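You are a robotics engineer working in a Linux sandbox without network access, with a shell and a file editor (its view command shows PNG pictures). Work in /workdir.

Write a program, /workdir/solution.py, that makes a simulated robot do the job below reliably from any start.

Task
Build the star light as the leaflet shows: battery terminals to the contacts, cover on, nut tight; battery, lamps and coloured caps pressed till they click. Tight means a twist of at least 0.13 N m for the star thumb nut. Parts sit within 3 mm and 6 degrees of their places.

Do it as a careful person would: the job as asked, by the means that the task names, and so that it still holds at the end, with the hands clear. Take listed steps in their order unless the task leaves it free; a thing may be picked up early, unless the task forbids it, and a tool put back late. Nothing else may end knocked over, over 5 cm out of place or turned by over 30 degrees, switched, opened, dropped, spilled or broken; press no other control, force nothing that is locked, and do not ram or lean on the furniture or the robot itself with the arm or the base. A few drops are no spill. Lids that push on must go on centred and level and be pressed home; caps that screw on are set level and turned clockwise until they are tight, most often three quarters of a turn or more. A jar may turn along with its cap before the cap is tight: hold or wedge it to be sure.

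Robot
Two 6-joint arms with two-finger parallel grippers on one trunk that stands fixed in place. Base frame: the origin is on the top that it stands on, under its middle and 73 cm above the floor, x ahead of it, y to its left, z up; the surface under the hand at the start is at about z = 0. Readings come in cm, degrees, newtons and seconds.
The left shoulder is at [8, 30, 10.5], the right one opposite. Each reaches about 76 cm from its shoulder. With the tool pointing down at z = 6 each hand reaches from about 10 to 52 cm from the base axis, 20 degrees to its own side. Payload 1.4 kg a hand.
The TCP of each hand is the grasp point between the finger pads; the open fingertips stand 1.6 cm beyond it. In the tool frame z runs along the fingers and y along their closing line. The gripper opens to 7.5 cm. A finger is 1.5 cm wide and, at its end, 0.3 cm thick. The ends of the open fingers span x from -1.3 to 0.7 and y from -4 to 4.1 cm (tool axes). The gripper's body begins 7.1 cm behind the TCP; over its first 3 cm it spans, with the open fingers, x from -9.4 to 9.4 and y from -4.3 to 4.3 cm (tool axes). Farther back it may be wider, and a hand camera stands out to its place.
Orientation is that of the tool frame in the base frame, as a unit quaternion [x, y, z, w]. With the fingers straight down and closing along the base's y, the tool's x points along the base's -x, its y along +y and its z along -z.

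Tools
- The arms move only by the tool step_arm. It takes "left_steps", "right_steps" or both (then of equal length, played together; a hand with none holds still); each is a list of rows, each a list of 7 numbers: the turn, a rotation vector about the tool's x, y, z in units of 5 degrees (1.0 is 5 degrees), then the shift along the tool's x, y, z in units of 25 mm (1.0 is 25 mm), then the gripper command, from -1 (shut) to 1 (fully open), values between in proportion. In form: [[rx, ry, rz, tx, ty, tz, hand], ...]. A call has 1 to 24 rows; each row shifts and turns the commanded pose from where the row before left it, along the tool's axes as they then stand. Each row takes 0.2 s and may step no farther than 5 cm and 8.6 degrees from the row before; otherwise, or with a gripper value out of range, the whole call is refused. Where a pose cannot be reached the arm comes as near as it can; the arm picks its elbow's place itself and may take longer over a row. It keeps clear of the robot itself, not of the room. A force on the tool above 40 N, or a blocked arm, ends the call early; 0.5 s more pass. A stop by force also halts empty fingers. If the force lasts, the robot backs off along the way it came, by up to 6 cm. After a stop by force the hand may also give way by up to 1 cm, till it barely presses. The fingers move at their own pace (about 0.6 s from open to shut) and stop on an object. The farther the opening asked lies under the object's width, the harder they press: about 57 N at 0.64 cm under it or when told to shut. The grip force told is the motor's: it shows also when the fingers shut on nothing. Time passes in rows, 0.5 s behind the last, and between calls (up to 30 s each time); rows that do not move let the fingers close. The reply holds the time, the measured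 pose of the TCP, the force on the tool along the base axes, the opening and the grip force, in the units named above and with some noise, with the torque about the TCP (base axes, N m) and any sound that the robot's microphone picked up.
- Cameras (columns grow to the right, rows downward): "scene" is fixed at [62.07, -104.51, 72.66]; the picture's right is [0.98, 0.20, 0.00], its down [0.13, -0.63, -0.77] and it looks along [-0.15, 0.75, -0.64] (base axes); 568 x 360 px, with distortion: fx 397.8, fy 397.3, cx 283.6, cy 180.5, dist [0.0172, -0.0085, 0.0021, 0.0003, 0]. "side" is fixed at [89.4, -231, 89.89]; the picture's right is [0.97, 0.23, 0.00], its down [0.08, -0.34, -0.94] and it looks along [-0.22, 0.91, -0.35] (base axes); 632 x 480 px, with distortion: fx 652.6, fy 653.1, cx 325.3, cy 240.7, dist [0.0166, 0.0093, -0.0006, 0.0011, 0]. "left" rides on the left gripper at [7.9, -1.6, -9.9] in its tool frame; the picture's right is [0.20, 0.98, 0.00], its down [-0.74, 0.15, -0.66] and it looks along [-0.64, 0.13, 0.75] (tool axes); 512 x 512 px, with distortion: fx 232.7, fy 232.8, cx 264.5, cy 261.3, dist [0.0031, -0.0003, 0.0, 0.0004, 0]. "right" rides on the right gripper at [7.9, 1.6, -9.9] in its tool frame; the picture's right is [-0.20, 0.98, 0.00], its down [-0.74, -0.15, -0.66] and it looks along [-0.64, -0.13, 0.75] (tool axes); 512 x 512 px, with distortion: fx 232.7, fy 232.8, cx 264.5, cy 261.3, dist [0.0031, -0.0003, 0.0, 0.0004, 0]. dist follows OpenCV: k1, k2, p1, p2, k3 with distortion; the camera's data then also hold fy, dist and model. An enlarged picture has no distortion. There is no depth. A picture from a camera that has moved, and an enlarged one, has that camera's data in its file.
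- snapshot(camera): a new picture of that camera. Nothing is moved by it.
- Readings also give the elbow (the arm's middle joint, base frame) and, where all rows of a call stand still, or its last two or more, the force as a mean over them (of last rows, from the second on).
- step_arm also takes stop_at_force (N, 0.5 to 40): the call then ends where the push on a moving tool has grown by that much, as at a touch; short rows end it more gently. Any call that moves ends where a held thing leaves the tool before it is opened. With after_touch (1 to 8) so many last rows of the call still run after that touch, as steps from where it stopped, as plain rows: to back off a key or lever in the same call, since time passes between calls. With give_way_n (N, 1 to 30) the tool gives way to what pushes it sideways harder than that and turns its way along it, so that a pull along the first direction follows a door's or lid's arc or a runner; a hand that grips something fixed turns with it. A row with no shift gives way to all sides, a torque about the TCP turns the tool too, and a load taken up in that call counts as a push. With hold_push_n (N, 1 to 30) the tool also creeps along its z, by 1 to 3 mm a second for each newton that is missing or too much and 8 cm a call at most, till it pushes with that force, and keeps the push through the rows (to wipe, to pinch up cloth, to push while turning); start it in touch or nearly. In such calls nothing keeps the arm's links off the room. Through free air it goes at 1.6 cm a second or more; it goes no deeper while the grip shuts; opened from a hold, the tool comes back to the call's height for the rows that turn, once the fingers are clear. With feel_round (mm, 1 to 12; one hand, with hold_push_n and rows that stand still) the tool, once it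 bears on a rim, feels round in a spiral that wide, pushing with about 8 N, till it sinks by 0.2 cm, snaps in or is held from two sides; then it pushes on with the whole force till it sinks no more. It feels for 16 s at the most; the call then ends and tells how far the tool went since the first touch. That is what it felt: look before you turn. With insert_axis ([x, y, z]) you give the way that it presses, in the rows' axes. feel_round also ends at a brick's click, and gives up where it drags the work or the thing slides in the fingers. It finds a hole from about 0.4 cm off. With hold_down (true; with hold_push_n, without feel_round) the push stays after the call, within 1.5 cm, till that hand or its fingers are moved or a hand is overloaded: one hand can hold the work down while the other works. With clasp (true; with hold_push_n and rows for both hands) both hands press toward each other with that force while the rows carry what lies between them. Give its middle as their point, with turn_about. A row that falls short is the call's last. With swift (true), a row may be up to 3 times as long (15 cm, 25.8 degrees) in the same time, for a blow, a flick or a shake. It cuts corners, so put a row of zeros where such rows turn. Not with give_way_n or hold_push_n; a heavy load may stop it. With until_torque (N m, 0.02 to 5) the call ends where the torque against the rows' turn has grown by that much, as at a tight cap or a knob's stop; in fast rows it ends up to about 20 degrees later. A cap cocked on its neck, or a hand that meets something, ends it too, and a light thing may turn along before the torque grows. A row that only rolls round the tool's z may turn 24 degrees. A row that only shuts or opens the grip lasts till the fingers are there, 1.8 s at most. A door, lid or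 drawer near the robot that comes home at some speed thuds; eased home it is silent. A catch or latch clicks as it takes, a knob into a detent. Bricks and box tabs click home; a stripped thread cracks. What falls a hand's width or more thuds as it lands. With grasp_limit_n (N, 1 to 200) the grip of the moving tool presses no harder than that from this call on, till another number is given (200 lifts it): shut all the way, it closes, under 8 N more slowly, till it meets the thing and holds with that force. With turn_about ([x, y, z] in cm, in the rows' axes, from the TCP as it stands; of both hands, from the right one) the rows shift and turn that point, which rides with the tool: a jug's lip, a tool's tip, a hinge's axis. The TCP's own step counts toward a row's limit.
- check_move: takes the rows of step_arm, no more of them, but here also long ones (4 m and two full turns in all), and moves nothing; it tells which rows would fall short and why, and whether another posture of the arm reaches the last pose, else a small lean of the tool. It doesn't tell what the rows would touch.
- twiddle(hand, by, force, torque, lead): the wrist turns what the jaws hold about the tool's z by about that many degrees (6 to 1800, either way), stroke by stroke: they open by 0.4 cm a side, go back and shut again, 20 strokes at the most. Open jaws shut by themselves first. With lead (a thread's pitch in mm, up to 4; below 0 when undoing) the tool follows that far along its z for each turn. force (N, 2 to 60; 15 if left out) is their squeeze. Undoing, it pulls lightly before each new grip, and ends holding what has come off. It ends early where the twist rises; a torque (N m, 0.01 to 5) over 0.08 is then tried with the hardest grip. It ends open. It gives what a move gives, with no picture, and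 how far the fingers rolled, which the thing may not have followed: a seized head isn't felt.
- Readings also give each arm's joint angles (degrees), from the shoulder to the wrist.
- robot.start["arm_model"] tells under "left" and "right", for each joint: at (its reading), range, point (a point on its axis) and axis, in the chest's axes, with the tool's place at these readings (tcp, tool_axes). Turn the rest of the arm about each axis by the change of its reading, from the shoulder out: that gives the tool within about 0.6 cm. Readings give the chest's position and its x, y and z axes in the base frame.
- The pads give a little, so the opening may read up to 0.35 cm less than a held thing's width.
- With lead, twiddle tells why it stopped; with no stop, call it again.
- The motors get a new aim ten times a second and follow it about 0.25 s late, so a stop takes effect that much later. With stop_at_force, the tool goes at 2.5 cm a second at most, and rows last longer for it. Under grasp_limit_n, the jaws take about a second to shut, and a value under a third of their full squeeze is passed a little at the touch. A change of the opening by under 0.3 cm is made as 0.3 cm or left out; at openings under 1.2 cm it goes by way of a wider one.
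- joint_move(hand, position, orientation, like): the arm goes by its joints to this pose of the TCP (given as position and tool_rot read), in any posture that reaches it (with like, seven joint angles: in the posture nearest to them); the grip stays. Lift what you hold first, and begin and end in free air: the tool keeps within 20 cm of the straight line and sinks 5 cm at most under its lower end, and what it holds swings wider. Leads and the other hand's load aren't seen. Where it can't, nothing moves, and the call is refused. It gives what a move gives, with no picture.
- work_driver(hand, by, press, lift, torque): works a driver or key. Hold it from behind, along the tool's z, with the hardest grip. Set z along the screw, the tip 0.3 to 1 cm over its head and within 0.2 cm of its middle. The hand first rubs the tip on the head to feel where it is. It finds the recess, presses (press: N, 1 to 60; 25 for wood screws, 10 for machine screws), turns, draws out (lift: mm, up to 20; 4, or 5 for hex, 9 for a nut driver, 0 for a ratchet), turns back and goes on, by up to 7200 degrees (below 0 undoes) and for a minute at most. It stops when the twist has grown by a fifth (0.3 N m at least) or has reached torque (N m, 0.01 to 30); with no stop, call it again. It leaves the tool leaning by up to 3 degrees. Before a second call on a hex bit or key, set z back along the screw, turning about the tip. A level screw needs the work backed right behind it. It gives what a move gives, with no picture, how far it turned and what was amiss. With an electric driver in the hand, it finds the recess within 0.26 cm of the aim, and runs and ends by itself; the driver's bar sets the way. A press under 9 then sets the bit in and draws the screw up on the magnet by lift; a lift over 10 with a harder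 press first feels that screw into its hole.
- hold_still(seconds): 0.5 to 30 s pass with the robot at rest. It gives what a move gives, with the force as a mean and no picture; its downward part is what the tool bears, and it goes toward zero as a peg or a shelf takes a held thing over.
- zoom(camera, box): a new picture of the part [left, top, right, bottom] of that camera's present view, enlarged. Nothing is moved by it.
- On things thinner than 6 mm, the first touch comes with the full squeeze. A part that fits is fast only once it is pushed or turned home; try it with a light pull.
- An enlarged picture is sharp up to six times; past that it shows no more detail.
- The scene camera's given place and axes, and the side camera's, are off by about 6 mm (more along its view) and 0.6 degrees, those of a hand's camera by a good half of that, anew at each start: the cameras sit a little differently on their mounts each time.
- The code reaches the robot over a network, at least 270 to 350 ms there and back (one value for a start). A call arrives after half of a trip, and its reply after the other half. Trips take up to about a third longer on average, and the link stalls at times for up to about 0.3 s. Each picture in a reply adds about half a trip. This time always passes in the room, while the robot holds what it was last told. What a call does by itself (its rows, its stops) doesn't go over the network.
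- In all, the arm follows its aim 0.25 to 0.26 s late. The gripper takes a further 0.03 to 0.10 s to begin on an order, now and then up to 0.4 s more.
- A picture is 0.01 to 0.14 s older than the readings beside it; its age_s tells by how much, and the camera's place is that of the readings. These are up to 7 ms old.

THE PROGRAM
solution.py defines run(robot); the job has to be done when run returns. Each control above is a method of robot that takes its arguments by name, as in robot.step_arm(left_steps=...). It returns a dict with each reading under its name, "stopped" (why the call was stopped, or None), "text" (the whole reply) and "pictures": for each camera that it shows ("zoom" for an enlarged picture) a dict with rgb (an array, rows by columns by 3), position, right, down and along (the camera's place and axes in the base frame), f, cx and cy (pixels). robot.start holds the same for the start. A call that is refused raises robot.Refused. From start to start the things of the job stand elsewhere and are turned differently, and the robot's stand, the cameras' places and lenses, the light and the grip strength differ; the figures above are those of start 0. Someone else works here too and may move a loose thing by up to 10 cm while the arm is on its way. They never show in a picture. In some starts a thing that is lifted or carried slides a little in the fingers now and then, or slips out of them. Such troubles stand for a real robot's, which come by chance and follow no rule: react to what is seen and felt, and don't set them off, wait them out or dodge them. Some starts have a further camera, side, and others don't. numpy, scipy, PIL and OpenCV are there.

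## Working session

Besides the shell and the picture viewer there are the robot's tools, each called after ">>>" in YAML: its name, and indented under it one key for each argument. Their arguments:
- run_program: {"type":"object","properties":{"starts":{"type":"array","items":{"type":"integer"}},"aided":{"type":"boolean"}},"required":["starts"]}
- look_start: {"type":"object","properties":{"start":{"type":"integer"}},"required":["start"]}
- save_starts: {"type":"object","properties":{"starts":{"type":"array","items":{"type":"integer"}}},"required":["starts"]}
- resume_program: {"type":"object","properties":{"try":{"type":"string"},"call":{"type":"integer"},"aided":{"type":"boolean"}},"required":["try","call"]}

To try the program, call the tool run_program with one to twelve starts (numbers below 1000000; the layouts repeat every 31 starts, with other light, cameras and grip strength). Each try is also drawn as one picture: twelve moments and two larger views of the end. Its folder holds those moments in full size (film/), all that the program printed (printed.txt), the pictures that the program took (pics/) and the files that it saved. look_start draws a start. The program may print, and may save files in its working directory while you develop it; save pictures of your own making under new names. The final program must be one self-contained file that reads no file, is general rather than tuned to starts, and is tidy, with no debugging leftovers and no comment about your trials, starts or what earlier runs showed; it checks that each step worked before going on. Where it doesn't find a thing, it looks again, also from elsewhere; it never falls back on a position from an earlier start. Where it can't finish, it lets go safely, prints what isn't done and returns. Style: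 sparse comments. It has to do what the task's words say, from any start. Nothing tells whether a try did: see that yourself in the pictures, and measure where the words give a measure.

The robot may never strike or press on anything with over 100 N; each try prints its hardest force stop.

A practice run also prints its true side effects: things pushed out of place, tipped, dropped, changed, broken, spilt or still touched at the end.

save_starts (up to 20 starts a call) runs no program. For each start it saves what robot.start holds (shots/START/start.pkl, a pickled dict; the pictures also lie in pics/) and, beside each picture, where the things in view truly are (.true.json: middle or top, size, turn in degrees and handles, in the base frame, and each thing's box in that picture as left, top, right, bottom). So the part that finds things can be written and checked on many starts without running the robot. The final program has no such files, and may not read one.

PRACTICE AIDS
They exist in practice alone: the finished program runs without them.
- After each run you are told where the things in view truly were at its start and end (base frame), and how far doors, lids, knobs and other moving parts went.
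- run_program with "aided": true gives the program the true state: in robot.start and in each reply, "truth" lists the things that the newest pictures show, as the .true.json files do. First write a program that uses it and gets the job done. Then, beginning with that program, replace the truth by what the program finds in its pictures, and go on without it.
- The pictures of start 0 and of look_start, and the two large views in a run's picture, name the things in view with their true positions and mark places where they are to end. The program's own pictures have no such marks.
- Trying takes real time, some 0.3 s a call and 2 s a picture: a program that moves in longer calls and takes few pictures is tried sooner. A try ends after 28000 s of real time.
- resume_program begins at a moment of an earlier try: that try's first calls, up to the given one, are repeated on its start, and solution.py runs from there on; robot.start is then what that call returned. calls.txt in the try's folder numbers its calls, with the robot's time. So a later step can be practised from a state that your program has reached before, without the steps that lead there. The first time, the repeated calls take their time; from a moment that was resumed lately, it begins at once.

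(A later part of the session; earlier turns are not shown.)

```bash
cd /workdir; cat src/f_parts.py; cat src/d_space.py
```

```text
# ------------------------------------------------------------------- parts

# A way to lie: the part's turn, the turnings-over it then needs, and the lean from which it still falls to lie so.
Rest = namedtuple("Rest", "axis angle turns lean", defaults=(0, 0))


class Kind:
    """A sort of part: shape, main colours, ways to lie, the force to hold it with and points to pinch it at."""

    def __init__(self, name, solids, colours, rests, squeeze, spine=(0 * Z,), is_round=True):
        self.name, self.shape, self.colours, self.is_round = name, Body(solids), colours, is_round
        self.rests, self.squeeze, self.spine = [Rest(*rest) for rest in rests], squeeze, np.array(spine)
        self.spins = pose(rot(Z, np.arange(0, 360, 10))) if is_round else np.eye(4)[None]
        self.skin = np.vstack([skin(solid.points, 0.5) for solid in solids])
        self.radius = norm(self.shape.points).max()
        self.grips, self.widths, self.grip_costs = np.zeros((0, 4, 4)), np.zeros(0), np.zeros(0)

    def add_grips(self, closings, depths, heights=(None,), cost=0.0):
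        """Tool poses, in the part's frame, that close along a direction.

        The pads meet it `depth` beyond the TCP, at a height on its z or else where it is widest.
        """
        for closing, (i, height), (j, depth) in itertools.product(closings, enumerate(heights), enumerate(depths)):
            extent = self.shape.points @ closing
            touched = [self.shape.points[np.abs(extent - end) < 0.02].mean(0) for end in (extent.min(), extent.max())]
            middle = np.mean(touched, 0) if height is None else height * Z
            angles = np.r_[0:360:15, 130, 140, 220, 230] if cost == 0 else np.r_[0:360:15]
            angles = angles[:1] if self.is_round and abs(closing[2]) > 0.99 else angles
            frame = swing(Y, closing) if closing[1] > -0.99 else rot(Z, 180)
            self.grips = np.vstack([self.grips, pose(frame @ rot(Y, angles), middle) @ shift(z=-depth)])
            self.widths = np.r_[self.widths, np.full(len(angles), np.ptp(extent))]
            self.grip_costs = np.r_[self.grip_costs, np.full(len(angles), cost + 0.4 * i + 0.8 * j)]
        return self

    def add_places(self, points, tip, hover, entry, inside):
        """Its places on the star and the point of it that leads.

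        Then heights over a place: to line up at, where it may first meet a rim, and under which it has gone in.
        """
        self.places, self.tip = [shift(*point) for point in points], np.array(tip, float)
        self.hover, self.entry, self.inside = hover, entry, inside
        return self

    def lying(self, R, xy, ground):
        """The pose in which the part, turned so, comes to bear on the ground."""
        points = self.skin @ R.T + (*xy, 0)
        return pose(R, (*xy, (lookup(ground, points) - points[:, 2]).max()))

    def yaws(self, rest, step):
        return [0] if self.is_round and rest.angle % 180 == 0 else range(0, 360, step)

    def layings(self, xy, ground, step):
        """Ways to lay it down, the best first: a cost, the pose to let go in and the pose it comes to rest in."""
        ways = [(12 * rest.turns + (3 + abs(lean) / 15) * (lean != 0), rest, lean)
                for rest in self.rests for lean in {0, rest.lean / 2, -rest.lean / 2, rest.lean, -rest.lean}]
        for cost, rest, lean in sorted(ways, key=lambda way: way[0]):
            for yaw in self.yaws(rest._replace(angle=rest.angle + lean), step):
                yield cost, *(self.lying(rot(Z, yaw) @ rot(rest.axis, rest.angle + a), xy, ground) for a in (lean, 0))

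    def tools(self, P, grips):
        """Tool poses for some grips on the part at the pose P: a row for each, a round part spun about its axis."""
        level = np.arctan2(P[2, 1], P[2, 0]) / DEG if self.is_round and abs(P[2, 2]) < 0.97 else 0.0
        return P @ pose(rot(Z, level)) @ self.spins @ grips[:, None]

    def faces(self, closing):
        """For closing directions in the part's frame, the nearest ones along which pads lie flat on it."""
        if self.is_round:
            return np.stack([unit(closing * (1, 1, 0)), np.where(closing < 0, -1, 1) * Z], -2)
        return np.where(closing < 0, -1, 1)[..., None] * np.eye(3)

    def width(self, closing):
        return np.ptp(closing @ self.shape.points.T, axis=-1)

    def settled(self, in_hand, width):
        """The part's pose in the tool's frame once the fingers have closed to this width and turned it to suit."""
        faces = self.faces(in_hand[1, :3])
        face = faces[np.argmin(np.abs(self.width(faces) - 0.1 - width) + angle_between(faces, in_hand[1, :3]) / 60)]
        if abs(self.width(face) - 0.1 - width) > 0.25:
            return in_hand
        return pose(swing(in_hand[:3, :3] @ face, Y) @ in_hand[:3, :3], in_hand[:3, 3])


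def askew(directions, axes, angle):
    return [rot(axis, sign * angle) @ d for d in directions for axis in axes for sign in (1, -1)]


LAMP = (Kind("lamp", lamp_solids(), [COLLAR, CREAM], [(Y, 90), (Y, 0, 0.5)], 32)
        .add_grips([Y], [1.15, 1.35], [0.1]).add_grips([Z, -Z], [1.1, 1.3], cost=4)
        .add_grips(askew([Y], [X], 15), [1.15], [0], 4)
        .add_places([(*polar(SOCKET_RING, a), SOCKET_TOP + 0.51) for a in SOCKETS.values()], -1.4 * Z, 2.2, 1.1, 0.7))
NUT = (Kind("nut", nut_solids(), [BRASS, (245, 230, 125), (140, 100, 30)], [(Y, 0, 0, 40), (Y, 90, 1)], 25)
       .add_grips([Y], [1.15, 1.4]).add_grips([Z, -Z], [0.8], cost=3)
       .add_places([(STUD_X, 0, FLOOR + 3.0)], -0.7 * Z, 2.1, 1.0, 0.7))
BATTERY = (Kind("battery", battery_solids(), [NAVY, (100, 145, 190)],
                [(X, 0, 0, 44), (X, 90, 1, 20), (X, -90, 1, 20), (X, 180, 2)], 35, np.outer((0, -1, 1.4), X), False)
           .add_grips([Y, -Y], [1.75, 1.9], [0]).add_grips([X, -X, Z, -Z], [1.2], cost=2)
           .add_places([(-0.93, 0, FLOOR + 0.86)], -0.8 * Z, 1.7, 0.6, 0.33))
COVER = (Kind("cover", cover_solids(), [TEAL], [(X, 0, 0, 50), (X, 90, 1), (X, -90, 1)], 25, np.outer((0, -2, 2), X),
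              False)
         .add_grips([Y, -Y], [1.3, 1.8]).add_grips([Z, -Z], [0.5], cost=2)
         .add_places([(0, 0, FLOOR + 1.15)], (STUD_X, 0, 1), 3.7, 1.1, 0.45))
CAPS = {name: Kind(f"{name} cap", cap_solids(colour), [colour], [(Y, 90, 0, 30), (Y, 0), (Y, 180, 1)], 20,
                   np.outer((-0.4, 0.7, -1.2, -1.9), Z))
        .add_grips([Y], [0.5, 1.1], [0.1, -0.7, -1.4]).add_grips([Z, -Z], [-0.4], cost=5)
        .add_grips(askew([Y], [X], 15), [0.7], [-0.4], 4)
        .add_places([(*polar(SOCKET_RING, SOCKETS[name]), FLOOR + 2.26)], -2.2 * Z, 3.8, 1.3, 0.8)
        for name, colour in CAP_COLOURS.items()}


class Part:
    def __init__(self, kind):
        self.kind, self.body, self.in_hand, self.last_seen = kind, None, None, None
        self.place, self.fitted, self.searched = None, False, False
        self.failures, self.tries, self.times_laid, self.times_drawn, self.bad_grips = 0, 0, 0, 0, []

    def put(self, T):
        flip = rot(X, 180 * (self.kind is NUT and T[2, 2] < 0))
        self.body, self.last_seen, self.searched = self.kind.shape.at(T @ pose(flip)), T[:3, 3], False


def terrain(ground, xy, radius):
    """The usual height under a disc, and the way downhill if there is a step in it."""
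    a = np.arange(40) * 2.4
    around = radius * np.sqrt(np.arange(40) / 39)[:, None] * np.c_[np.cos(a), np.sin(a)]
    heights = lookup(ground, xy + around)
    downhill = unit(np.r_[(heights.mean() - heights) @ around, 0]) if np.ptp(heights) > 0.3 else None
    return float(np.median(heights)), downhill


def is_level(ground, kind, T):
    return terrain(ground, T[:2, 3], kind.radius)[1] is None


def mouth(cap, view, others):
    """How clearly the inner rim shows, by which a cap's open end differs from its dome."""
    places, normals, contrast, origin = outline(cap, view, others, 3)
    if not (inner := origin[:, 0] == 1).any():
        return 0.0
    response = edge_response(view, view.project(places[inner]), normals[inner], contrast[inner], 3, 1)
    return inner.mean() * max(nearest_edges(response, 3)[1].mean() - 0.2, 0)


def rated(fit, kind, views, others):
    body = kind.shape.at(fit.T)
    agreement = np.mean([likeness(body, view, others)[1] for view in views] or 0)
    support = crispness(body, views[0], others) ** 2 if kind is LAMP and views else fit.support
    fit.kind, fit.merit = kind, (support * agreement) ** 0.5
    if kind in CAPS.values() and views:
        fit.merit += mouth(body, views[0], others)
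    return fit


def refit(kind, T, views, others, ground, reaches=(12, 6, 4, 3), spread=0.5, turn=12.0, scale=22, height=0.04):
    """Fits a part that lies on the ground near the pose T."""
    views = [crop for view in views if (crop := view.crop(T[:3, 3], 2 * kind.radius + 5, scale))]
    height, lean = (height, 0.7) if is_level(ground, kind, T) else (0.2, min(turn, 10.0))
    fit = Fit(kind.shape.at(T), views, others, [spread, spread, height, lean, lean, turn],
              reaches=reaches, slack=0.06, step=4, shaded=kind is LAMP)
    return rated(fit, kind, views, others)


def identify(kind, view, point, others, ground):
    """The best of all ways in which a part may lie where the view shows its middle, or a lamp's dome."""
    scale, pixel, fits = 31 / kind.radius ** 0.8, view.project(point), []
    level, downhill = terrain(ground, point[:2], kind.radius + 0.3)
    leans = [np.eye(3)] if downhill is None else rot(np.cross(Z, downhill), np.array([0, 20, 48]))
    spots = (0 * Z, 0.9 * Z) if kind is LAMP else (0 * Z,)
    for rest, lean, spot in itertools.product(kind.rests, leans, spots):
        for yaw in kind.yaws(rest, 30):
            R = lean @ rot(Z, yaw) @ rot(rest.axis, rest.angle)
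            low, seen = level - (kind.skin @ R[2]).min(), R @ spot
            T = kind.lying(R, (view.onto(pixel, low + seen[2])[0] - seen)[:2], ground)
            T[:3, 3] = view.onto(pixel, min(T[2, 3], low + 0.5) + seen[2])[0] - seen
            fits.append(refit(kind, T, [view], others, ground, (20, 10, 5, 3), 0.25 * kind.radius + 0.2, 15, scale))
    fits.sort(key=lambda fit: -fit.merit)
    return max((refit(kind, fit.T, [view], others, ground, (10, 5, 4, 3), 0.2, 6, 1.5 * scale) for fit in fits[:6]),
               key=lambda fit: fit.merit)


def between_fingers(kind, start, view, others):
    """Fits a held part near the pose `start`; a big slip is believed only where it shows clearly."""
    pads = view.hand[0].T @ pose(rot(Y, -36), PADS)

    def fitted(T, reaches, sigma, scale):
        crop = view.crop(T[:3, 3], 2 * kind.radius + 4, scale / kind.radius ** 0.7)
        fit = Fit(kind.shape.at(T), [crop], others, sigma, pads, reaches, step=4, shaded=kind is LAMP)
        return rated(fit, kind, [crop], others)

    firm = np.array([0.25, 0.06, 0.04 * kind.radius ** 0.5, 0.6, 1, 0.6])
    fit = fitted(start, (20, 10, 6, 4, 3), firm, 50)
    log('in hand', kind.name, round(fit.merit, 2), round(fit.support, 2), fit.move, 'at', (inv(view.hand[0].T) @ fit.T)[:3, 3])  #DBG
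    if fit.merit < 0.6 and kind is not LAMP:
        turns = [pads @ pose(rot(axis, angle)) @ inv(pads) @ start for axis in (X, Y, Z) for angle in (-25, 25)]
        slipped = max((fitted(T, (24, 12, 6, 4, 3), [0.5, 0.1, 0.3, 7, 15, 7], 35) for T in [start] + turns),
                      key=lambda fit: fit.merit)
        slipped = fitted(slipped.T, (6, 4, 3), 2 * firm, 50)
        log('   or', round(slipped.merit, 2), round(slipped.support, 2), untwist(inv(pads) @ slipped.T @ inv(start) @ pads))  #DBG
        fit = slipped if slipped.merit > max(fit.merit + 0.17, 0.45) else fit
    if kind in CAPS.values():
        over = fitted(fit.T @ pose(rot(X, 180), -0.8 * Z), (16, 8, 4, 3), [0.5, 0.1, 0.5, 7, 10, 7], 35)
        log('   over', round(over.merit, 2))  #DBG
        fit = over if over.merit > max(fit.merit + 0.04, 0.6) else fit
    return fit


def candidates(view, kinds, others, ground):
    """Patches of the parts' colours that nothing known accounts for: kind and place, likeliest first."""
    coarse = grid(*(np.arange(1.5, n, 4) for n in view.size[::-1])).T[:, ::-1]
    expected = cast([KEEP_OUT] + others + view.hand, view.T[:3, 3], view.rays(coarse))[1]

    def where(*colours):
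        mask = np.any([(expected == colour).all(1) for colour in colours], 0).reshape(-1, (view.size[0] + 2) // 4)
        return cv2.resize(mask.astype(np.uint8), tuple(view.size), interpolation=cv2.INTER_NEAREST)

    def grown(mask):
        return cv2.dilate(mask, np.ones((7, 7))).astype(bool)

    smooth = cv2.GaussianBlur(view.rgb, (0, 0), 1)
    tones, table, found = tone(smooth), where(MAT, WOOD, WHITE, GREY) & ~grown(where(GOLD)), []
    as_ground = np.min([misfit(tones, colour, 0.7, 1.2) for colour in (MAT, WOOD, (165, 135, 85), BLACK, WHITE)], 0)
    for kind in kinds:
        off = np.min([misfit(tones, colour, 0.85, 1.3) for colour in kind.colours], 0)
        if kind is LAMP:
            palest = smooth.min(-1)
            pale = cv2.morphologyEx(palest, cv2.MORPH_TOPHAT, np.ones((31, 31)))
            beside_dark = cv2.erode(smooth[..., 0], np.ones((21, 21))) < 175
            mask = (pale > 25) & (palest > 140) & (off < 0.04) & beside_dark & ~grown(where(WHITE, GREY))
            yellow = (smooth[..., 0] + smooth[..., 1]) / 2 - smooth[..., 2]
            on_star = where(WHITE, GREY).astype(bool)
            if on_star.any():
                mask |= on_star & (yellow > np.median(yellow[on_star]) + 16) & (off < 0.04)
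            off = 0.1 - pale / 1000
        else:
            mask = off < np.minimum(as_ground, 0.08)
        mask = cv2.morphologyEx(mask.astype(np.uint8) & table, cv2.MORPH_OPEN, np.ones((3, 3)))
        count, labels, stats, middles = cv2.connectedComponentsWithStats(mask)
        for k in range(1, count):
            point = view.onto(middles[k], BOARD_TOP + kind.radius / 2)[0]
            size = np.log(stats[k, cv2.CC_STAT_AREA] / view.scale(point) ** 2 / (1.3 * kind.radius ** 2))
            longest = stats[k, 2:4].max() / view.scale(point)
            if size > -1.8 and longest < 4 * kind.radius and view.scale(point) > 3.5 and lookup(ground, point) < 5:
                found.append((abs(size) + 30 * off[labels == k].mean() + 3 * (kind is LAMP), kind, point))
    return [entry[1:] for entry in sorted(found, key=lambda entry: entry[0])]
# -------------------------------------------------------------- free space

CELL, CORNER, CELLS = 0.2, np.array([-70.0, -70.0]), np.array([700, 600])
# Room kept free behind the board for the leaflet and the things that stand beside it.
KEEP_OUT = Body([Solid(np.vstack([box(-5, 45, 19.5, 50, 0, 0.1), box(-5, 45, 29.5, 50, 32, 32.1)]), None, False),
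                 Solid(box(-34, -17, 25, 50, 0, 14.5), None, False),
                 Solid(box(-17, -4, 25.5, 50, 0, 9.5), None, False)])
# The robot's mast and the arms' feet, in the base frame.
STAND = Body([Solid(lathe([(4.7, 0), (4.7, 3.6)]), GREY, False),
              Solid(np.vstack([lathe([(3.3, 0), (3.3, 9)]), lathe([(2.5, 45)], (-10, 0))]), BLACK, False)]
             + [Solid(piece + (6, y, 0), BLACK, False) for y in (30, -30)
                for piece in (box(-4, 4, -10.2, 10.2, 0, 1), lathe([(5, 0), (5, 16)]))])


def stamp(heights, body):
    back = inv(body.T)
    for solid in body.solids:
        corners = (apply(body.T, solid.points)[:, :2] - CORNER) / CELL
        low, high = (np.clip(c, 0, CELLS).astype(int) for c in (corners.min(0), corners.max(0) + 2))
        xs, ys = ((np.arange(low[k], high[k]) * CELL + CORNER[k]).astype(np.float32) for k in (0, 1))
        top, bottom = (np.full((len(xs), len(ys)), v, np.float32) for v in (np.inf, -np.inf))
        for a, b, c, d in (solid.planes @ back).astype(np.float32):
            level = -(a * xs[:, None] + b * ys + d) / (c if abs(c) > 1e-4 else 1e-4)
            top, bottom = (top, np.maximum(bottom, level)) if c < -1e-4 else (np.minimum(top, level), bottom)
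        patch = heights[low[0]:high[0], low[1]:high[1]]
        patch[:] = np.where(top >= bottom, np.maximum(patch, top), patch)
    return heights


def lookup(heights, points):
    cells = np.rint((np.nan_to_num(points[..., :2]) - CORNER) / CELL).astype(int)
    return heights[np.clip(cells[..., 0], 0, CELLS[0] - 1), np.clip(cells[..., 1], 0, CELLS[1] - 1)]


def skin(points, spacing):
    """Points spread over the convex hull of some corners, the corners among them."""
    corners = np.asarray(points, float)
    cloud = [corners]
    for a, b, c in corners[ConvexHull(corners).simplices]:
        n = int(max(norm(b - a), norm(c - a), norm(c - b)) / spacing * 2) + 1
        u, v = grid(range(n + 1), range(n + 1)) / n
        cloud.append((a + u[:, None] * (b - a) + v[:, None] * (c - a))[u + v <= 1.001])
    cloud = np.vstack(cloud)
    first = np.unique(np.rint(cloud / spacing), axis=0, return_index=True)[1]
    return np.vstack([corners, cloud[first[first >= len(corners)]]])


BLADE, ROOT = (skin(piece, spacing) for piece, spacing in zip(finger_points(1, 0), (0.45, 1.4)))
HOUSING = np.vstack([skin(piece, 1.8) for piece in (
    box(-9.5, 0.7, -4.4, 4.4, -9, -6.9), lathe([(3.4, -18), (3.4, -9)], (-4.4, 0), 8),
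    apply(pose(rot(Z, 11.5) @ rot(Y, -41), (7.9, 1.6, -9.9)), box(-1.1, 1.1, -1.1, 1.1, -2.1, 0.1)),
    [*box(7, 8, 1, 2, -11, -10), *box(-2, -1, 0.5, 1.5, -16, -14)])])


def on_fingers(T, points, gap):
    """Some points of each finger, for tool poses and openings."""
    half = (np.asarray(gap) / 2)[..., None, None] * T[..., None, :3, 1]
    return np.concatenate([apply(T, points) + half, apply(T, points * (1, -1, 1)) - half], -2)


class Space:
    """A height map of all that stands on the table; the hand has to stay above it."""

    def __init__(self, ground, bodies):
        self.heights, self.layers = ground.copy(), {}
        for body in bodies:
            stamp(self.heights, body)

    def room(self, points, margin):
        """The least height of each set of points over what lies within the margin of them."""
        size = 2 * int(round(margin / CELL)) + 1
        if size not in self.layers:
            shape = cv2.MORPH_ELLIPSE if size < 20 else cv2.MORPH_RECT
            self.layers[size] = cv2.dilate(self.heights, cv2.getStructuringElement(shape, (size, size)))
        return (points[..., 2] - lookup(self.layers[size], points)).min(-1, initial=np.inf)

    def hand_rooms(self, T, width, opening, margin):
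        """The room under the gripper's body and under its fingers, as they close from `opening` over a width."""
        body = np.minimum(self.room(apply(T, HOUSING), margin + 0.8),
                          self.room(on_fingers(T, ROOT, width + opening / 2), margin + 0.6 + opening / 4))
        gaps = {0, opening}
        return body - 0.2, np.min([self.room(on_fingers(T, BLADE, width + gap), margin) for gap in gaps], 0)

    def link_room(self, joints):
        share = np.linspace(0, 1, 6)[:, None]
        forearm = joints[..., :1, :] * (1 - share) + joints[..., 1:2, :] * share
        return self.room(np.concatenate([forearm, joints[..., 2:, :]], -2), 4.4) - 4.5
```

```bash
cd /workdir; cat src/g_bench.py src/h_plan.py src/i_find.py
```

```text
# --------------------------------------------------------- moving and looking

def wrist_turns(azimuth, tilts, sides, rolls):
    """Tool orientations as the wrist makes them: tilted outwards, sideways, and rolled."""
    tilt, side, roll = grid(tilts, sides, rolls)
    return rot(Z, azimuth) @ rot(Y, 180 - tilt) @ rot(X, side) @ rot(Z, roll)


def effort(q, other):
    return (np.abs(q - other) * (1.5, 1.5, 1, 1, 1, 0.8)).max(-1)


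class Bench:
    """The working arm and what it knows of the table."""

    def __init__(self, robot):
        self.robot, self.arm = robot, Arm(robot, "right")
        self.parts = [Part(kind) for kind in (BATTERY, COVER, NUT, *[LAMP] * 5, *CAPS.values())]
        self.star, self.ground = STAR, np.zeros(CELLS, np.float32)
        self.sag, self.empty_spots, self.trail = 0.0, [], []
        self.held = self.calibration = self.perches = self.lookouts = self.stand = None

    def bodies(self, without=None):
        return [part.body for part in self.parts if part.body and part is not without and part is not self.held]

    def scenery(self, without=None):
        return [self.star, BOARD, self.stand] + self.bodies(without)

    def space(self, without=None):
        return Space(self.ground, self.bodies(without))

    def azimuth(self, point):
        return heading(point - apply(inv(self.arm.kit), self.arm.base))

    def clear(self, q, space, margin):
        """Which of these postures keep the margin, with the load, from all that stands about."""
        arm, good = self.arm, self.arm.leeway(q) > -2.5
        T, gap = arm.tool(q[good]), max(arm.opening, arm.width)
        free = (np.minimum(*space.hand_rooms(T, gap, 0, margin)) > margin) & arm.admits(q[good], gap)
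        free &= space.link_room(arm.links(q[good])) > 0
        if self.held:
            free &= space.room(apply(T @ self.held.in_hand, self.held.kind.skin), margin) > margin
        good[good] = free
        return good

    def route(self, start, goal):
        """Up, across and down, as low as is safe."""
        space, up, down = self.space(), self.arm.raised(start, 18), self.arm.raised(goal, 18)

        def across(a, b):
            return np.linspace(a, b, int(effort(a, b) / 1.5) + 2)

        for margin in (1.5, 0.6):
            first = [int(self.clear(path, space, margin).argmax()) for path in (up, down)]
            for extra in (0, 3, 6, 10, 16, 24, 36):
                a, b = up[:first[0] + extra + 1], down[:first[1] + extra + 1]
                if self.clear(middle := across(a[-1], b[-1]), space, margin).all():
                    return np.vstack([a, middle, b[::-1]])
            for via in self.perches[np.argsort(effort(self.perches, up[-1]) + effort(self.perches, down[-1]))[:40]]:
                if self.clear(middle := np.vstack([across(up[-1], via), across(via, down[-1])]), space, margin).all():
                    return np.vstack([up, middle, down[::-1]])
        return None

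    def travel(self, T):
        """Takes a free way to a pose; out of a corner it first goes back along the way it came."""
        arm, back = self.arm, np.array([self.arm.q, *self.trail[::-1]])
        for n in sorted({0, min(1, len(self.trail)), len(self.trail) // 2, len(self.trail)}):
            if (path := self.route(arm.tool(back[n]), T)) is not None:
                self.trail = []
                if stopped := arm.follow(np.vstack([back[1:n], path])):
                    raise Trouble(f"stopped on the way: {stopped}")
                self.trail = path
                return
        raise Trouble("no free way")

    def viewpoints(self, target, distances, steep=50):
        """Free postures from which the hand's camera has the target above the fingers."""
        arm = self.arm
        R = wrist_turns(self.azimuth(target), range(0, 61, 15), range(-48, 49, 16), range(-105, 106, 30))
        ray = arm.mount[:3, :3] @ unit((0, -0.35, 1))
        R = R[(R @ ray)[:, 2] < -np.sin(steep * DEG)]
        q = arm.joints(np.vstack([pose(R, target - R @ (arm.mount[:3, 3] + d * ray)) for d in distances]))
        q = q[arm.leeway(q) > 3]
        return q[self.clear(q, self.space(), 3.0)]

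    def in_sight(self, q, points):
        """For each posture and point, the pixels to a cm at which the camera sees it, or 0."""
        local = apply(inv(self.arm.tool(q) @ self.arm.mount), points)
        u, v = (local[..., k] / np.maximum(local[..., 2], 1e-3) for k in (0, 1))
        free = (np.abs(u) < 0.95) & (v > -1) & (v < -0.15) & (local[..., 2] > 5)
        return free * self.robot.start["pictures"][self.arm.side]["f"] / np.maximum(norm(local), 1)

    def park_other_arm(self):
        arm = Arm(self.robot, "left")
        lifted = arm.raised(arm.T, 11)
        arm.follow(np.vstack([lifted, np.linspace(lifted[-1], (40, 0, 80, 70, 90, 0), 30)]))

    def first_sight_of_kit(self):
        """The kit's rough pose, from a fixed camera or else from the hand's."""
        arm, fixed = self.arm, [name for name in ("scene", "side") if name in self.robot.start["pictures"]]
        T, support = find_kit(View(self.robot.start["pictures"]["scene"]))
        if support > 0.45:
            return T
        arm.follow(arm.raised(arm.T, 11))
        for q in ((-65, -10, 85, 75, 90, 0), (-20, -10, 70, 80, 50, 100), (15, 0, 65, 80, 50, 100)):
            arm.follow(np.linspace(arm.q, q, 30))
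            for name in fixed + [arm.side]:
                T, support = find_kit(View(self.robot.snapshot(camera=name)["pictures"][name]))
                if support > 0.45:
                    return T
        raise Trouble("the star was not found")

    def lay_ground(self):
        self.ground[:], self.stand = 0, STAND.at(inv(self.arm.kit))
        for body in (self.star, BOARD, KEEP_OUT, self.stand):
            stamp(self.ground, body)

    def calibrate(self):
        arm = self.arm
        self.calibration = Calibration(arm, self.first_sight_of_kit())
        self.lay_ground()
        choices = self.perches = self.viewpoints(FLOOR * Z, (27, 34), steep=48)
        taken = []
        for _ in range(12):
            novelty = np.min([norm(choices - q) for q in taken], 0) if taken else 0
            q = choices[np.argmax(novelty - 0.6 * effort(choices, arm.q))]
            self.travel(arm.tool(q))
            taken.append(q)
            self.calibration.add(arm.snapshot())
            if len(self.calibration.sights) >= 6:
                return self.lay_ground()
        raise Trouble("the star was not seen well enough")
# ---------------------------------------------------------------- planning

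# Room left beside the part and round the fingers, and what a tight fit costs.
CLEARANCES = ((1.6, 0.6, 0.0), (1.0, 0.4, 1.0), (0.7, 0.2, 3.0), (0.45, 0.0, 7.0))
STAGES = [(-19, -5), (19, -5), (-22, -10), (22, -10), (0, -12), (-25, -3), (26, -3), (-22, 3), (23, 3), (-28, -9),
          (-16, -2), (16, -2), (0, -22), (-8, -21), (8, -21), (16, -21)]


def way_up(T):
    """Upwards, as nearly as the fingers can slide off a part."""
    return unit(Z - T[..., 2:3, 1] * T[..., :3, 1])


Grip = namedtuple("Grip", "cost T opening width direct")


class Choice:
    """For each row of tool poses: the best of them, its cost and the opening it allows.

    `dislike` gives an added cost for postures.
    """

    def __init__(self, arm, space, T, widths, wanted=True, dislike=None):
        cost, extra = np.full(T.shape[:2], np.inf), np.zeros(T.shape[:2])
        at = np.argwhere((T[..., 2, 2] < -0.4) & (np.abs(T[..., 2, 1]) < 0.66) & np.reshape(wanted, (-1, 1)))
        q = arm.joints(T[tuple(at.T)])
        leeway = arm.leeway(q)
        at, q, leeway = (a[leeway > 1.5] for a in (at, q, leeway))
        at, q, leeway = (a[space.link_room(arm.links(q)) > 0] for a in (at, q, leeway))
        poses = T[tuple(at.T)]
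        base = 6 * np.abs(poses[:, 2, 1]) + 1.5 * (1 + poses[:, 2, 2]) + (np.maximum(18 - leeway, 0) / 9) ** 2
        base += dislike(q) if dislike else effort(q, arm.q) / 300
        for opening, margin, price in CLEARANCES[::-1]:
            body_room, finger_room = space.hand_rooms(poses, widths[at[:, 0]], opening, margin)
            free = (body_room > 0.1) & (finger_room > 0.1) & (widths[at[:, 0]] + opening < FULL_OPEN + 0.3)
            free[free] = arm.admits(q[free], widths[at[free, 0]] + opening)
            at, q, poses, base = at[free], q[free], poses[free], base[free]
            cost[tuple(at.T)], extra[tuple(at.T)] = base + price + 3 * np.maximum(0.9 - body_room[free], 0), opening
        best = np.arange(len(T)), cost.argmin(1)
        self.cost, self.T, self.widths = cost[best], T[best], widths
        self.opening = np.minimum(widths + extra[best], FULL_OPEN)

    def best(self, more=0.0):
        k = np.argmin(cost := self.cost + more)
        return k, Grip(cost[k], self.T[k], self.opening[k], self.widths[k], False)


def odd_grip(arm, space, kind, P, azimuth, dislike):
    """The best of many less tidy grips, for a part that is hard to get at: askew, or with the very fingertips."""
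    R = wrist_turns(azimuth, range(-12, 66, 3), range(-48, 49, 8), range(-112, 113, 7))
    R = R[(R[:, 2, 2] < -0.4) & (np.abs(R[:, 2, 1]) < 0.66)]
    closing = R[:, :, 1] @ P[:3, :3]
    extent, askance = closing @ kind.shape.points.T, angle_between(kind.faces(closing), closing[:, None]).min(1)
    half_height, best = np.ptp(kind.shape.points @ P[2, :3]) / 2, Grip(np.inf, None, 0, 0, False)
    for (i, rise), (j, point) in itertools.product(enumerate((-0.3, 0, 0.17, 0.33)), enumerate(kind.spine)):
        across = (extent.max(1) + extent.min(1)) / 2 - closing @ point
        tips = apply(P, point) + rise * half_height * Z + across[:, None] * R[:, :, 1]
        price = 8 + askance / 5 + i * (i + 1) / 1.5 + 0.4 * j
        choice = Choice(arm, space, pose(R, tips - R @ TIPS)[:, None], np.ptp(extent, axis=1), price < best.cost, dislike)
        best = min(best, choice.best(price)[1], key=lambda grip: grip.cost)
    return best
# ----------------------------------------------------------- finding parts

SPOTS = np.c_[grid(np.arange(-52, 55, 3), np.arange(-33, 24, 3)).T, np.ones(36 * 19)]
SURE = 0.36


class Finder(Bench):
    """Keeps track of where the loose parts lie."""

    def loose(self):
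        return [part for part in self.parts if part.body and part.place is None and part is not self.held]

    def missing(self):
        return [part for part in self.parts if not part.body and part is not self.held]

    def close_up(self, kind, point):
        return self.arm.zoom(point, 2 * kind.radius + 5)

    def confirm(self, part):
        """Takes a close look at a part where it was last seen; forgets it if it is gone.

        From a flat angle the look can't follow a big move, but shows how wrong the arm is about the table's height.
        """
        kind, others, T = part.kind, self.scenery(part), part.body.T
        view = self.close_up(kind, part.body.p)
        flat, scale = view.steepness(part.body.p) < 0.6, 40 / kind.radius ** 0.8
        stayed = refit(kind, T, [view], others, self.ground, (16, 8, 4, 3), 0.2, 2.5, scale, 0.25 if flat else 0.04)
        moved = stayed if stayed.merit > 0.75 else identify(kind, view, part.body.p, others, self.ground)
        fit, part.body = moved if moved.merit > max(stayed.merit + 0.08, SURE - 0.04) else stayed, None
        log('confirm', kind.name, round(stayed.merit, 2), round(moved.merit, 2), untwist(inv(T) @ fit.T), fit.T[:3, 3], fit.T[2, :3]); dump(view, 'confirm', [kind.shape.at(fit.T)], others, start=T, kind=kind.name)  #DBG
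        jumped = norm(fit.T[:3, 3] - T[:3, 3]) > 1.2 or angle_between(fit.T[:3, 2], T[:3, 2]) > 25
        if fit.merit < 0.22 or flat and jumped and fit is not stayed:
            return False
        seen = refit(kind, fit.T, [view], others, self.ground, (6, 4, 3), 0.1, 2, 1.4 * scale).T
        self.sag = seen[2, 3] - T[2, 3] if flat and fit is stayed else 0.0
        part.put(shift(z=-self.sag) @ seen)
        return True

    def examine(self, view, focus=None):
        """Checks the known parts against a picture, and looks closely at what may be a missing or moved one."""
        seen = []
        for part in self.loose():
            others = self.scenery(part)
            near = view.scale(part.body.p) > 5.5 and view.steepness(part.body.p) > 0.4
            if near and likeness(part.body, view, others)[0] > 0.75:
                fit = refit(part.kind, part.body.T, [view], others, self.ground, (10, 5, 3), 0.3, 8, 14)
                if fit.merit > SURE - 0.06 and norm(fit.T[:3, 3] - part.body.p) < 0.7 or self.confirm(part):
                    seen.append(part)
        found, tried = candidates(view, {part.kind for part in self.parts}, self.scenery(), self.ground), []
        for kind, point in found:
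            wanted = any(part.kind is kind for part in self.missing()) or focus is not None and norm(point - focus) < 9
            known = any(norm((point - part.body.p)[:2]) < part.kind.radius for part in self.parts if part.body)
            if not wanted or known or view.steepness(point) < 0.4 or any(norm(point - other) < 1 for other in tried):
                continue
            if identify(kind, view, point, self.scenery(), self.ground).merit < 0.2:
                continue
            tried.append(point)
            close = self.close_up(kind, point)
            fit = max((identify(rival, close, place, self.scenery(), self.ground) for rival, place in found
                       if norm(place - point) < 2.5), key=lambda fit: fit.merit)
            unseen = [part for part in self.missing() + self.loose() if part.kind is fit.kind and part not in seen]
            log('cand', kind.name, point, fit.kind.name, round(fit.merit, 2), len(unseen))  #DBG
            doubt = 0.025 * sum(norm((point - spot)[:2]) < 1.5 for spot in self.empty_spots)
            if unseen and fit.merit > SURE + doubt + 0.05 * (fit.kind is not LAMP):
                part = min(unseen, key=lambda part: norm(part.body.p - point) if part.body else 0)
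                if not part.body or fit.merit > 0.55:
                    part.put(fit.T)
                    seen.append(part)
                    dump(close, 'found', [part.body], self.scenery(part))  #DBG

    def survey(self, enough, looks=16):
        """Looks round, from ever new places, until `enough` holds."""
        arm, times = self.arm, np.zeros(len(SPOTS))
        if self.lookouts is None:
            targets = [np.array([x, y, 1]) for x in (-34, -22, 0, 22, 36) for y in (-16, -4, 8, 16)]
            self.lookouts = np.vstack([self.viewpoints(target, (22, 27, 33), 42) for target in targets])
        choices = self.lookouts[::len(self.lookouts) // 1500 + 1]
        sight = np.clip((self.in_sight(choices, SPOTS) - 5) / 2, 0, 1)
        steep = unit(apply(arm.tool(choices), arm.mount[:3, 3])[:, None] - SPOTS)[..., 2]
        sight *= np.clip((steep - 0.45) / 0.35, 0, 1)
        for _ in range(looks):
            if enough():
                return
            worth = sum(self.whereabouts(part) for part in self.missing()) * 0.25 ** times
            k = np.argmax(sight @ worth / (150 + effort(choices, arm.q)))
            self.travel(arm.tool(choices[k]))
            view = arm.snapshot()
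            if self.star is STAR:
                self.calibration.add(view, self.bodies())
            log('survey', choices[k], [p.kind.name for p in self.missing()])  #DBG
            self.examine(view)
            times += sight[k]
            sight[effort(choices, choices[k]) < 20] = 0

    @staticmethod
    def whereabouts(part):
        """How likely a missing part is to lie at each spot."""
        if part.last_seen is not None:
            weight = 1 / (1 + (norm((SPOTS - part.last_seen)[:, :2]) / 9) ** 4)
        else:
            off_mat = norm(np.maximum(np.abs(SPOTS[:, :2] - (0, 1)) - (34, 16), 0))
            weight = np.where(np.abs(SPOTS[:, 0]) > 15, 1, 0.15) / (1 + (off_mat / 8) ** 3)
        return weight / weight.sum()
```

```bash
cd /workdir; cat src/k_fit.py src/l_job.py; cat dev/wrap_hard.py dev/wrap_full.py
```

```text
# ------------------------------------------------------------ fitting parts

# The nut is turned in strokes from this roll of the wrist. The torque read includes the wrist's own friction.
FIRST_ROLL, STROKE, TIGHT = -100, 205, 0.28
PECKS = (0, 0), (0, 0.12), (0, -0.12), (-0.12, 0.06), (0.12, -0.06)


def unwound(q):
    return np.abs(q[:, 5] - FIRST_ROLL) / 10


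class Fitter(Handler):
    """Brings parts to their places on the star and makes them fast."""

    def move_star(self, T):
        T = pose(rot(Z, heading(T[:3, 0])), (*T[:2, 3], 0))
        for part in self.parts:
            if part.place is not None:
                part.put(T @ inv(self.star.T) @ part.body.T)
        self.star = STAR.at(T)
        self.lay_ground()

    def sight(self, place):
        """Where a place lies as seen from here, and a close picture of it. The star may have slid on its board."""
        arm, whole = self.arm, self.arm.snapshot()
        load = [self.held.kind.shape.at(arm.T @ self.held.in_hand)] if self.held else []
        others = self.scenery()[1:] + load
        fit = Fit(self.star, [whole], others, [0.4, 0.4, 0.1, 0.3, 0.3, 1.5], reaches=(12, 6, 4), step=4)
        if fit.support < 0.5:
            fit = Fit(self.star, [whole], others, [2, 2, 0.1, 0.3, 0.3, 10], reaches=(60, 40, 24, 12, 6, 4), step=4)
        if fit.support < 0.45:
            raise Trouble("the star was not seen")
        self.move_star(fit.T)
        point = apply(self.star.T, place[:3, 3])
        close = arm.zoom(point, 11)
        fit = Fit(STAR.at(fit.T), [whole, close.crop(point, 12, 35)], self.scenery()[1:] + load,
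                  [0.15, 0.15, 0.1, 0.4, 0.4, 0.4], pose(p=point), (5, 4, 3), step=4)
        log('sight', round(fit.support, 2), fit.count, untwist(fit.T)); dump(close, 'sight', [STAR.at(fit.T)], self.scenery()[1:] + load)  #DBG
        return fit.T @ place, close

    def awkwardness(self, place, space):
        """How hard a socket is to reach with a lamp that was taken up lying, and so is held slantwise."""
        slantwise = self.final_grips(LAMP) & (np.abs(LAMP.grips[:, 2, 0] - 0.7) < 0.1)
        return np.minimum(self.grips_at(LAMP, self.goal(place), space, slantwise).cost[slantwise], 12).mean()

    def choose_place(self):
        """The free place for the held part and the way to hold it there; a lamp held upright takes a hard one."""
        kind, space, options = self.held.kind, self.space(), []
        for place, slack in itertools.product(self.free_places(kind), (0, 0.3) if kind.is_round else (0,)):
            grip = self.holding_at(shift(z=slack) @ self.goal(place), space, unwound if kind is NUT else None)
            cost = grip.cost + 10 * slack - (0.6 * self.awkwardness(place, space) if kind is LAMP else 0)
            options.append((cost, place, grip._replace(T=shift(z=-slack) @ inv(SHORT) @ grip.T)))
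        log('bring', kind.name, np.array([o[0] for o in options]), min(options, key=lambda o: o[0])[2].T[:3, 2])  #DBG
        return min(options, key=lambda option: option[0])[1:]

    def bring(self):
        """Holds the part above a free place; returns that, the tool's pose with the part seated, and the opening."""
        arm, part = self.arm, self.held
        kind = part.kind
        for _ in range(4):
            place, grip = self.choose_place()
            if not np.isfinite(grip.cost):
                return None
            T, before = grip.T, part.in_hand
            if norm(untwist(inv(self.above(T, kind.hover)) @ arm.T) / (1.5, 1.5, 1.5, 12, 12, 12)) > 1:
                self.travel(self.above(T, kind.hover + 0.8))
            arm.aim(self.above(T, kind.hover), before[:3, 3])
            self.look_in_hand()
            if norm((part.in_hand - before)[:3, 3]) < 0.5 and angle_between(before[:3, 2], part.in_hand[:3, 2]) < 6:
                break
        P = inv(self.star.T @ place) @ T @ before
        P = self.sight(place)[0] @ P
        if kind.is_round:
            held = T[:3, :3] @ part.in_hand[:3, :3]
            P = pose(swing(held[:, 2], P[:3, 2]) @ held, P[:3, 3])
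        return place, P @ inv(part.in_hand), grip.opening

    def clicked(self):
        return self.arm.heard.rfind("snap") > self.arm.heard.rfind("pop")

    def plunge(self, T, tip):
        """Takes the held part straight down from just over its place, till it bears on something."""
        arm, entry = self.arm, self.held.kind.entry
        if not arm.dip(shift(z=entry) @ T, tip, 0.5, stop_at_force=8):
            height = entry - 0.5
            while height > 0.3 and arm.height_over(T, tip) < height + 0.4:
                log('  sink', round(height, 1), arm.miss(T, tip), round(arm.height_over(T, tip), 2), arm.reading('ft_force'))  #DBG
                height -= 0.35
                if arm.aim(shift(z=height) @ T, tip, stop_at_force=8):
                    break
        log('  dipped', arm.miss(T, tip), round(arm.height_over(T, tip), 2), arm.reading('ft_force'))  #DBG
        if arm.height_over(T, tip) < entry + 0.9:
            arm.push(5)
        log('  sunk', arm.miss(T, tip), round(arm.height_over(T, tip), 2), arm.reading('ft_force'))  #DBG

    def sink(self, T):
        """Lowers the held part into its place. On a rim a round part feels its way in; the battery is set on anew."""
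        arm, kind = self.arm, self.held.kind
        tip, arm.heard = apply(self.held.in_hand, kind.tip), ""
        if not self.lower(T, tip, np.linspace(kind.hover, kind.entry + 0.4, int(kind.hover - kind.entry) + 2)[1:], 9):
            return False
        self.plunge(T, tip)
        for again in {BATTERY: PECKS, LAMP: (3.5,)}.get(kind, (2.5, 4)):
            if not kind.inside < arm.height_over(T, tip) < kind.entry + 0.9 or self.clicked() or arm.width < EMPTY:
                break
            if kind is BATTERY:
                arm.aim(shift(*again, kind.entry + 0.5) @ T, tip)
                self.plunge(shift(*again) @ T, tip)
            elif not arm.push(8, 3, feel_round=again) and kind is LAMP:
                return self.clicked()
            log('  felt', arm.miss(T, tip), round(arm.height_over(T, tip), 2), arm.reading('ft_force'))  #DBG
        self.check_grip()
        return arm.height_over(T, tip) < kind.inside + 0.15 or self.clicked()

    def press(self, forces=(10, 17, 24, 30, 30)):
        """Presses ever harder till the part clicks."""
        for force in forces:
            if self.clicked() or self.arm.push(force):
                break
            log('  press', force, self.arm.T[:3, 3], self.arm.reading('ft_force'), self.arm.width)  #DBG
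        self.arm.push(2, 3)
        return self.clicked()

    def check_seat(self, part):
        """Looks whether a part is in its place; returns that place as seen from here."""
        goal, view = self.sight(part.place)
        kind, others = part.kind, self.scenery(part)
        views = [view.crop(goal[:3, 3], 2 * kind.radius + 4, 45 / kind.radius ** 0.7)]
        fit = rated(Fit(kind.shape.at(goal), views, others, [0.2, 0.2, 0.2, 3, 3, 3], reaches=(16, 8, 4, 3), step=4),
                    kind, views, others)
        off = untwist(inv(goal) @ fit.T)
        log('sits', kind.name, round(fit.merit, 2), round(fit.support, 2), off); dump(view, 'sits', [kind.shape.at(fit.T)], others)  #DBG
        if fit.merit < 0.25 or norm(off[:2]) > 0.4 or norm(off[3:5]) > 10:
            part.place = None
            self.confirm(part)
            raise Trouble(f"the {kind.name} does not sit right")
        return goal

    def leave(self, part, opening, home):
        """Lets go of a part in its place and checks it."""
        self.let_go(opening)
        self.check_seat(part)
        if not home and not (part.kind is BATTERY and self.clicked()):
            raise Trouble(f"the {part.kind.name} is not home")
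        part.fitted = True

    def fit(self):
        """Puts the held part in its place; tells whether that could be tried in this grip."""
        part = self.held
        part.tries += 1
        if part.tries > (1 if part.kind is LAMP else 3) or not (brought := self.bring()):
            return False
        kind, (place, T, opening) = part.kind, brought
        if not self.sink(T):
            raise Trouble(f"the {kind.name} did not go in")
        part.place = place
        part.put(self.star.T @ place)
        if kind is NUT:
            self.leave(part, 4, self.tighten(part))
        elif kind is COVER or self.clicked():
            self.leave(part, opening, True)
        elif kind is BATTERY:
            self.leave(part, opening, self.press((10, 17, 24)))
        elif kind is LAMP and T[2, 2] < -0.94:
            self.leave(part, opening, self.press())
        else:
            self.let_go(opening)
        return True

    def make_fast(self, part):
        """Finishes a part that stands loose in its place."""
        if part.kind is NUT:
            self.take_hold(part, NUT.squeeze, unwound)
            self.leave(part, 4, self.tighten(part))
        elif part.kind is LAMP and part.failures % 3 != 1:
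            opening, space = self.take_hold(part, 35), self.space()
            hardest = max((self.awkwardness(place, space) for place in self.free_places(LAMP)), default=0)
            if not self.clicked() and hardest > self.awkwardness(part.place, space) + 3:
                part.place = part.body = None
                self.lift(4)
            else:
                self.leave(part, opening, self.press())
        else:
            self.press_with_tips(part)

    def take_hold(self, part, squeeze, dislike=None):
        """Grips from above a part that stands in its place; returns the opening that there is room for."""
        arm, kind, P = self.arm, part.kind, self.star.T @ part.place
        upright = self.final_grips(kind) & (kind.grips[:, 2, 2] < -0.95)
        choice = self.grips_at(kind, P, self.space(part), upright, dislike)
        grip = choice.best(kind.grip_costs - 10 * choice.T[:, 2, 2] ** 2 - 3 * choice.T[:, 2, 3])[1]
        if not np.isfinite(grip.cost):
            raise Trouble(f"no grip on the {kind.name}")
        arm.opening = grip.opening
        self.travel(self.above(grip.T, 4))
        seen = shift(z=0.2) @ self.check_seat(part)
        self.grasp(part, grip._replace(T=part.body.T @ inv(P) @ grip.T), seen @ inv(part.body.T), squeeze)
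        return grip.opening

    def press_with_tips(self, part):
        arm, kind = self.arm, part.kind
        leans = np.array([np.eye(3)] + [rot(axis, angle) for axis in (X, Y) for angle in (12, -12)])
        turns = (rot(Z, np.arange(0, 10 if kind.is_round else 360, 10))[:, None] @ leans).reshape(-1, 3, 3)
        touches = pose(turns @ rot(X, 180), kind.shape.points[:, 2].max() * Z) @ pose(p=-TIPS)
        choice = Choice(arm, self.space(part), kind.tools(self.goal(part.place), touches), np.zeros(len(touches)))
        touch = choice.best(-30 * choice.T[:, 2, 2] ** 2)[1]
        if not np.isfinite(touch.cost):
            raise Trouble(f"no way to press the {kind.name}")
        T, arm.opening = inv(self.goal(part.place)) @ touch.T, 0
        self.travel(self.above(touch.T, 2.5))
        T = self.check_seat(part) @ T
        self.lower(T, TIPS, (1.3, 0.5))
        home = self.press()
        log('  pressed', arm.miss(T, TIPS))  #DBG
        if not home and part.failures % 3 == 2:
            part.place = None
            raise Trouble(f"the {kind.name} did not click")
        self.leave(part, 0, home)

    def stroke(self, T, axis):
        """Turns the gripped nut clockwise; the push keeps the star from turning along. Tells if it is tight."""
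        arm, angles = self.arm, np.linspace(0, STROKE, 42)
        arm.push(6, 4)
        T = shift(z=arm.miss(T, PADS)[2]) @ T
        path = arm.joints(pose(p=axis) @ pose(rot(Z, -angles)) @ pose(p=-axis) @ T, True)
        stopped = arm.follow(path[1:], until_torque=0.18, hold_push_n=6)
        log('  stroke', arm.miss(T, PADS), arm.reading('torque'), arm.width, arm.q[5])  #DBG
        for _ in range(8 if stopped and arm.width > EMPTY else 0):
            arm.send([(0, 0, 0, 0, 0, 3)] + [(0,) * 6] * 2, hold_push_n=6)
            log('  twist', arm.reading('torque'), arm.width, arm.q[5])  #DBG
            if arm.reading("torque")[2] > TIGHT:
                return True
        return False

    def tighten(self, nut):
        arm = self.arm
        R = self.holding_at(self.goal(nut.place), self.space(), unwound).T[:3, :3]
        R = rot(Z, heading(R[:, 0])) @ rot(X, 180)
        for _ in range(20):
            T = arm.T
            if self.stroke(T, apply(T, nut.in_hand[:3, 3])):
                return True
            arm.set_opening(4)
            self.held, nut.in_hand = None, shift(*nut.in_hand[:2, 3], 1.25)
            T = pose(R, nut.body.p) @ inv(nut.in_hand)
            T[2, 3] = nut.place[2, 3] + 1.25
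            angles = np.linspace((heading(R[:, 0]) - heading(arm.T[:3, 0])) % 360, 0, 42)
            arm.follow(arm.joints(pose(p=nut.body.p) @ pose(rot(Z, -angles)) @ pose(p=-nut.body.p) @ T, True))
            T = pose(R, self.sight(nut.place)[0][:3, 3]) @ inv(nut.in_hand)
            arm.aim(T, PADS)
            log('  regrip', arm.miss(T, PADS))  #DBG
            arm.set_opening(0, grasp_limit_n=NUT.squeeze)
            if arm.width < 1.8:
                raise Trouble("the nut was not gripped")
            self.held = nut
        return False
# ---------------------------------------------------------------- the job

class Builder(Fitter):
    """Works through the leaflet's steps."""

    def too_far(self, part, grip):
        distance = norm((apply(self.arm.kit, part.body.p) - self.arm.base)[:2])
        return distance > 66 and grip.cost + 3 * part.failures > 21 and part.times_drawn < 4 + part.failures

    def easiest(self, parts):
        """The part to take up next and the grip on it; it may be one that lies in the way of these."""
        grips = [self.plan(part, self.space(part)) for part in parts]
        k = np.argmin([grip.cost + 3 * part.failures for part, grip in zip(parts, grips)])
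        part = self.current = parts[k]
        log('CHOOSE', part.kind.name, np.array([grip.cost for grip in grips]))  #DBG
        if np.isfinite(grips[k].cost) or self.too_far(part, grips[k]):
            return part, grips[k]
        alone = self.plan(part, Space(self.ground, [other.body for other in self.parts if other.fitted]))
        for other in self.loose() if np.isfinite(alone.cost) else []:
            rooms = Space(0 * self.ground, [other.body]).hand_rooms(alone.T, alone.width, 1.0, 0.4)
            if other is not part and min(rooms) < 0.1 and np.isfinite((grip := self.plan(other, self.space(other))).cost):
                return other, grip
        part.body = None
        raise Trouble(f"no grip on the {part.kind.name}")

    def advance(self, todo):
        """Does the next thing that one of these parts needs."""
        if self.held:
            if self.held not in todo or not self.fit():
                self.set_down()
        elif lost := [part for part in self.missing() if not part.searched]:
            self.survey(lambda: all(part.body for part in lost), 5)
            for part in lost:
                part.searched = not part.body
        elif placed := [part for part in todo if part.place is not None]:
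            self.current = placed[0]
            self.make_fast(placed[0])
        elif seen := [part for part in todo if part.body]:
            part, grip = self.easiest(seen)
            if self.too_far(part, grip):
                self.draw_nearer(part)
            elif not self.pick(part, grip) or part not in todo:
                self.set_down()
        else:
            self.survey(lambda: any(part.body for part in todo))
            if not any(part.body for part in todo):
                self.empty_spots.clear()
                raise Trouble(f"the {todo[0].kind.name} was not found")

    def recover(self):
        """Gets the hand free after a step went wrong."""
        arm, part = self.arm, self.held
        arm.send(np.zeros((4, 6)))
        if part and (arm.width < EMPTY or part.place is not None):
            if part.place is None:
                part.last_seen = apply(arm.T, PADS)
            self.held = None
        if not self.held and arm.opening == 0 and arm.width > EMPTY:
            arm.set_opening(min(arm.width + 1, FULL_OPEN))
        if (height := apply(arm.T, TIPS)[2]) < 9:
            self.lift(min(10 - height, 4.5))

    def complete(self, group):
        troubles = 0
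        for _ in range(12 * len(group) + 12):
            todo = [part for part in group if not part.fitted]
            if not todo:
                return
            self.current = self.held or todo[0]
            try:
                self.advance(todo)
                checkpoint(self, [p.kind.name for p in self.parts if p.fitted][-1:])  #DBG
            except Trouble as trouble:
                log('TROUBLE', trouble); print('trouble:', trouble)  #DBG
                troubles += 1
                self.current.failures += 1
                self.recover()
                if troubles > 5 + 2 * len(group):
                    raise
        raise Trouble(f"the {self.current.kind.name} could not be brought to its place")

    def build(self):
        self.park_other_arm()
        self.calibrate()
        self.survey(lambda: not self.missing())
        checkpoint(self, 'surveyed')  #DBG
        self.assemble()

    def assemble(self):
        for kinds in ([BATTERY], [COVER], [NUT], [LAMP], CAPS.values()):
            self.complete([part for part in self.parts if part.kind in kinds])

    def withdraw(self):
        """Lays down what is still held and takes the hand clear of the work."""
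        arm = self.arm
        for _ in range(3 * (self.perches is not None)):
            try:
                if self.held:
                    self.set_down()
                return self.travel(arm.tool(self.perches[effort(self.perches, arm.q).argmin()]))
            except Trouble:
                self.recover()
        if self.held:
            arm.go(shift(z=-arm.T[2, 3]) @ arm.T, stop_at_force=8)
            self.let_go(arm.width + 1)


def run(robot):
    builder = Builder(robot)
    robot.bench = builder  #DBG
    try:
        builder.build()
    except Trouble as trouble:
        print(f"Stopped: {trouble}.")
    finally:
        builder.withdraw()
    left = [part.kind.name for part in builder.parts if not part.fitted]
    print(f"Not fitted: {', '.join(left)}." if left else "The star light is built.")
import sys; sys.path.insert(0,'/workdir/dev')
from exp import *
def run(robot):
    b=begin(robot,Builder);l=[p for p in b.parts if p.kind is LAMP]
    c=[b.plan(p,b.space(p)).cost if p.body else 99 for p in l];print('costs',np.round(c,1),[p.kind.name for p in b.missing()])
    for k in np.argsort(c)[::-1]:
        p=l[k]
        if c[k]<13: break
        n=0;t=b.robot.clock
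        for _ in range(12):
            try:
                b.current=p;b.advance([p])
                if b.held is p: b.set_down()
                if p.times_laid: break
            except Trouble as e: log('TROUBLE',e);print('  trouble',e);n+=1;p.failures+=1;b.recover()
            if n>4: break
        print('lamp',round(c[k],1),'laid',p.times_laid,'troubles',n,'time',round(b.robot.clock-t))
import sys; sys.path.insert(0,'/workdir/dev')
from exp import *
import core
def run(robot):
    core.run(Rec(robot))
```

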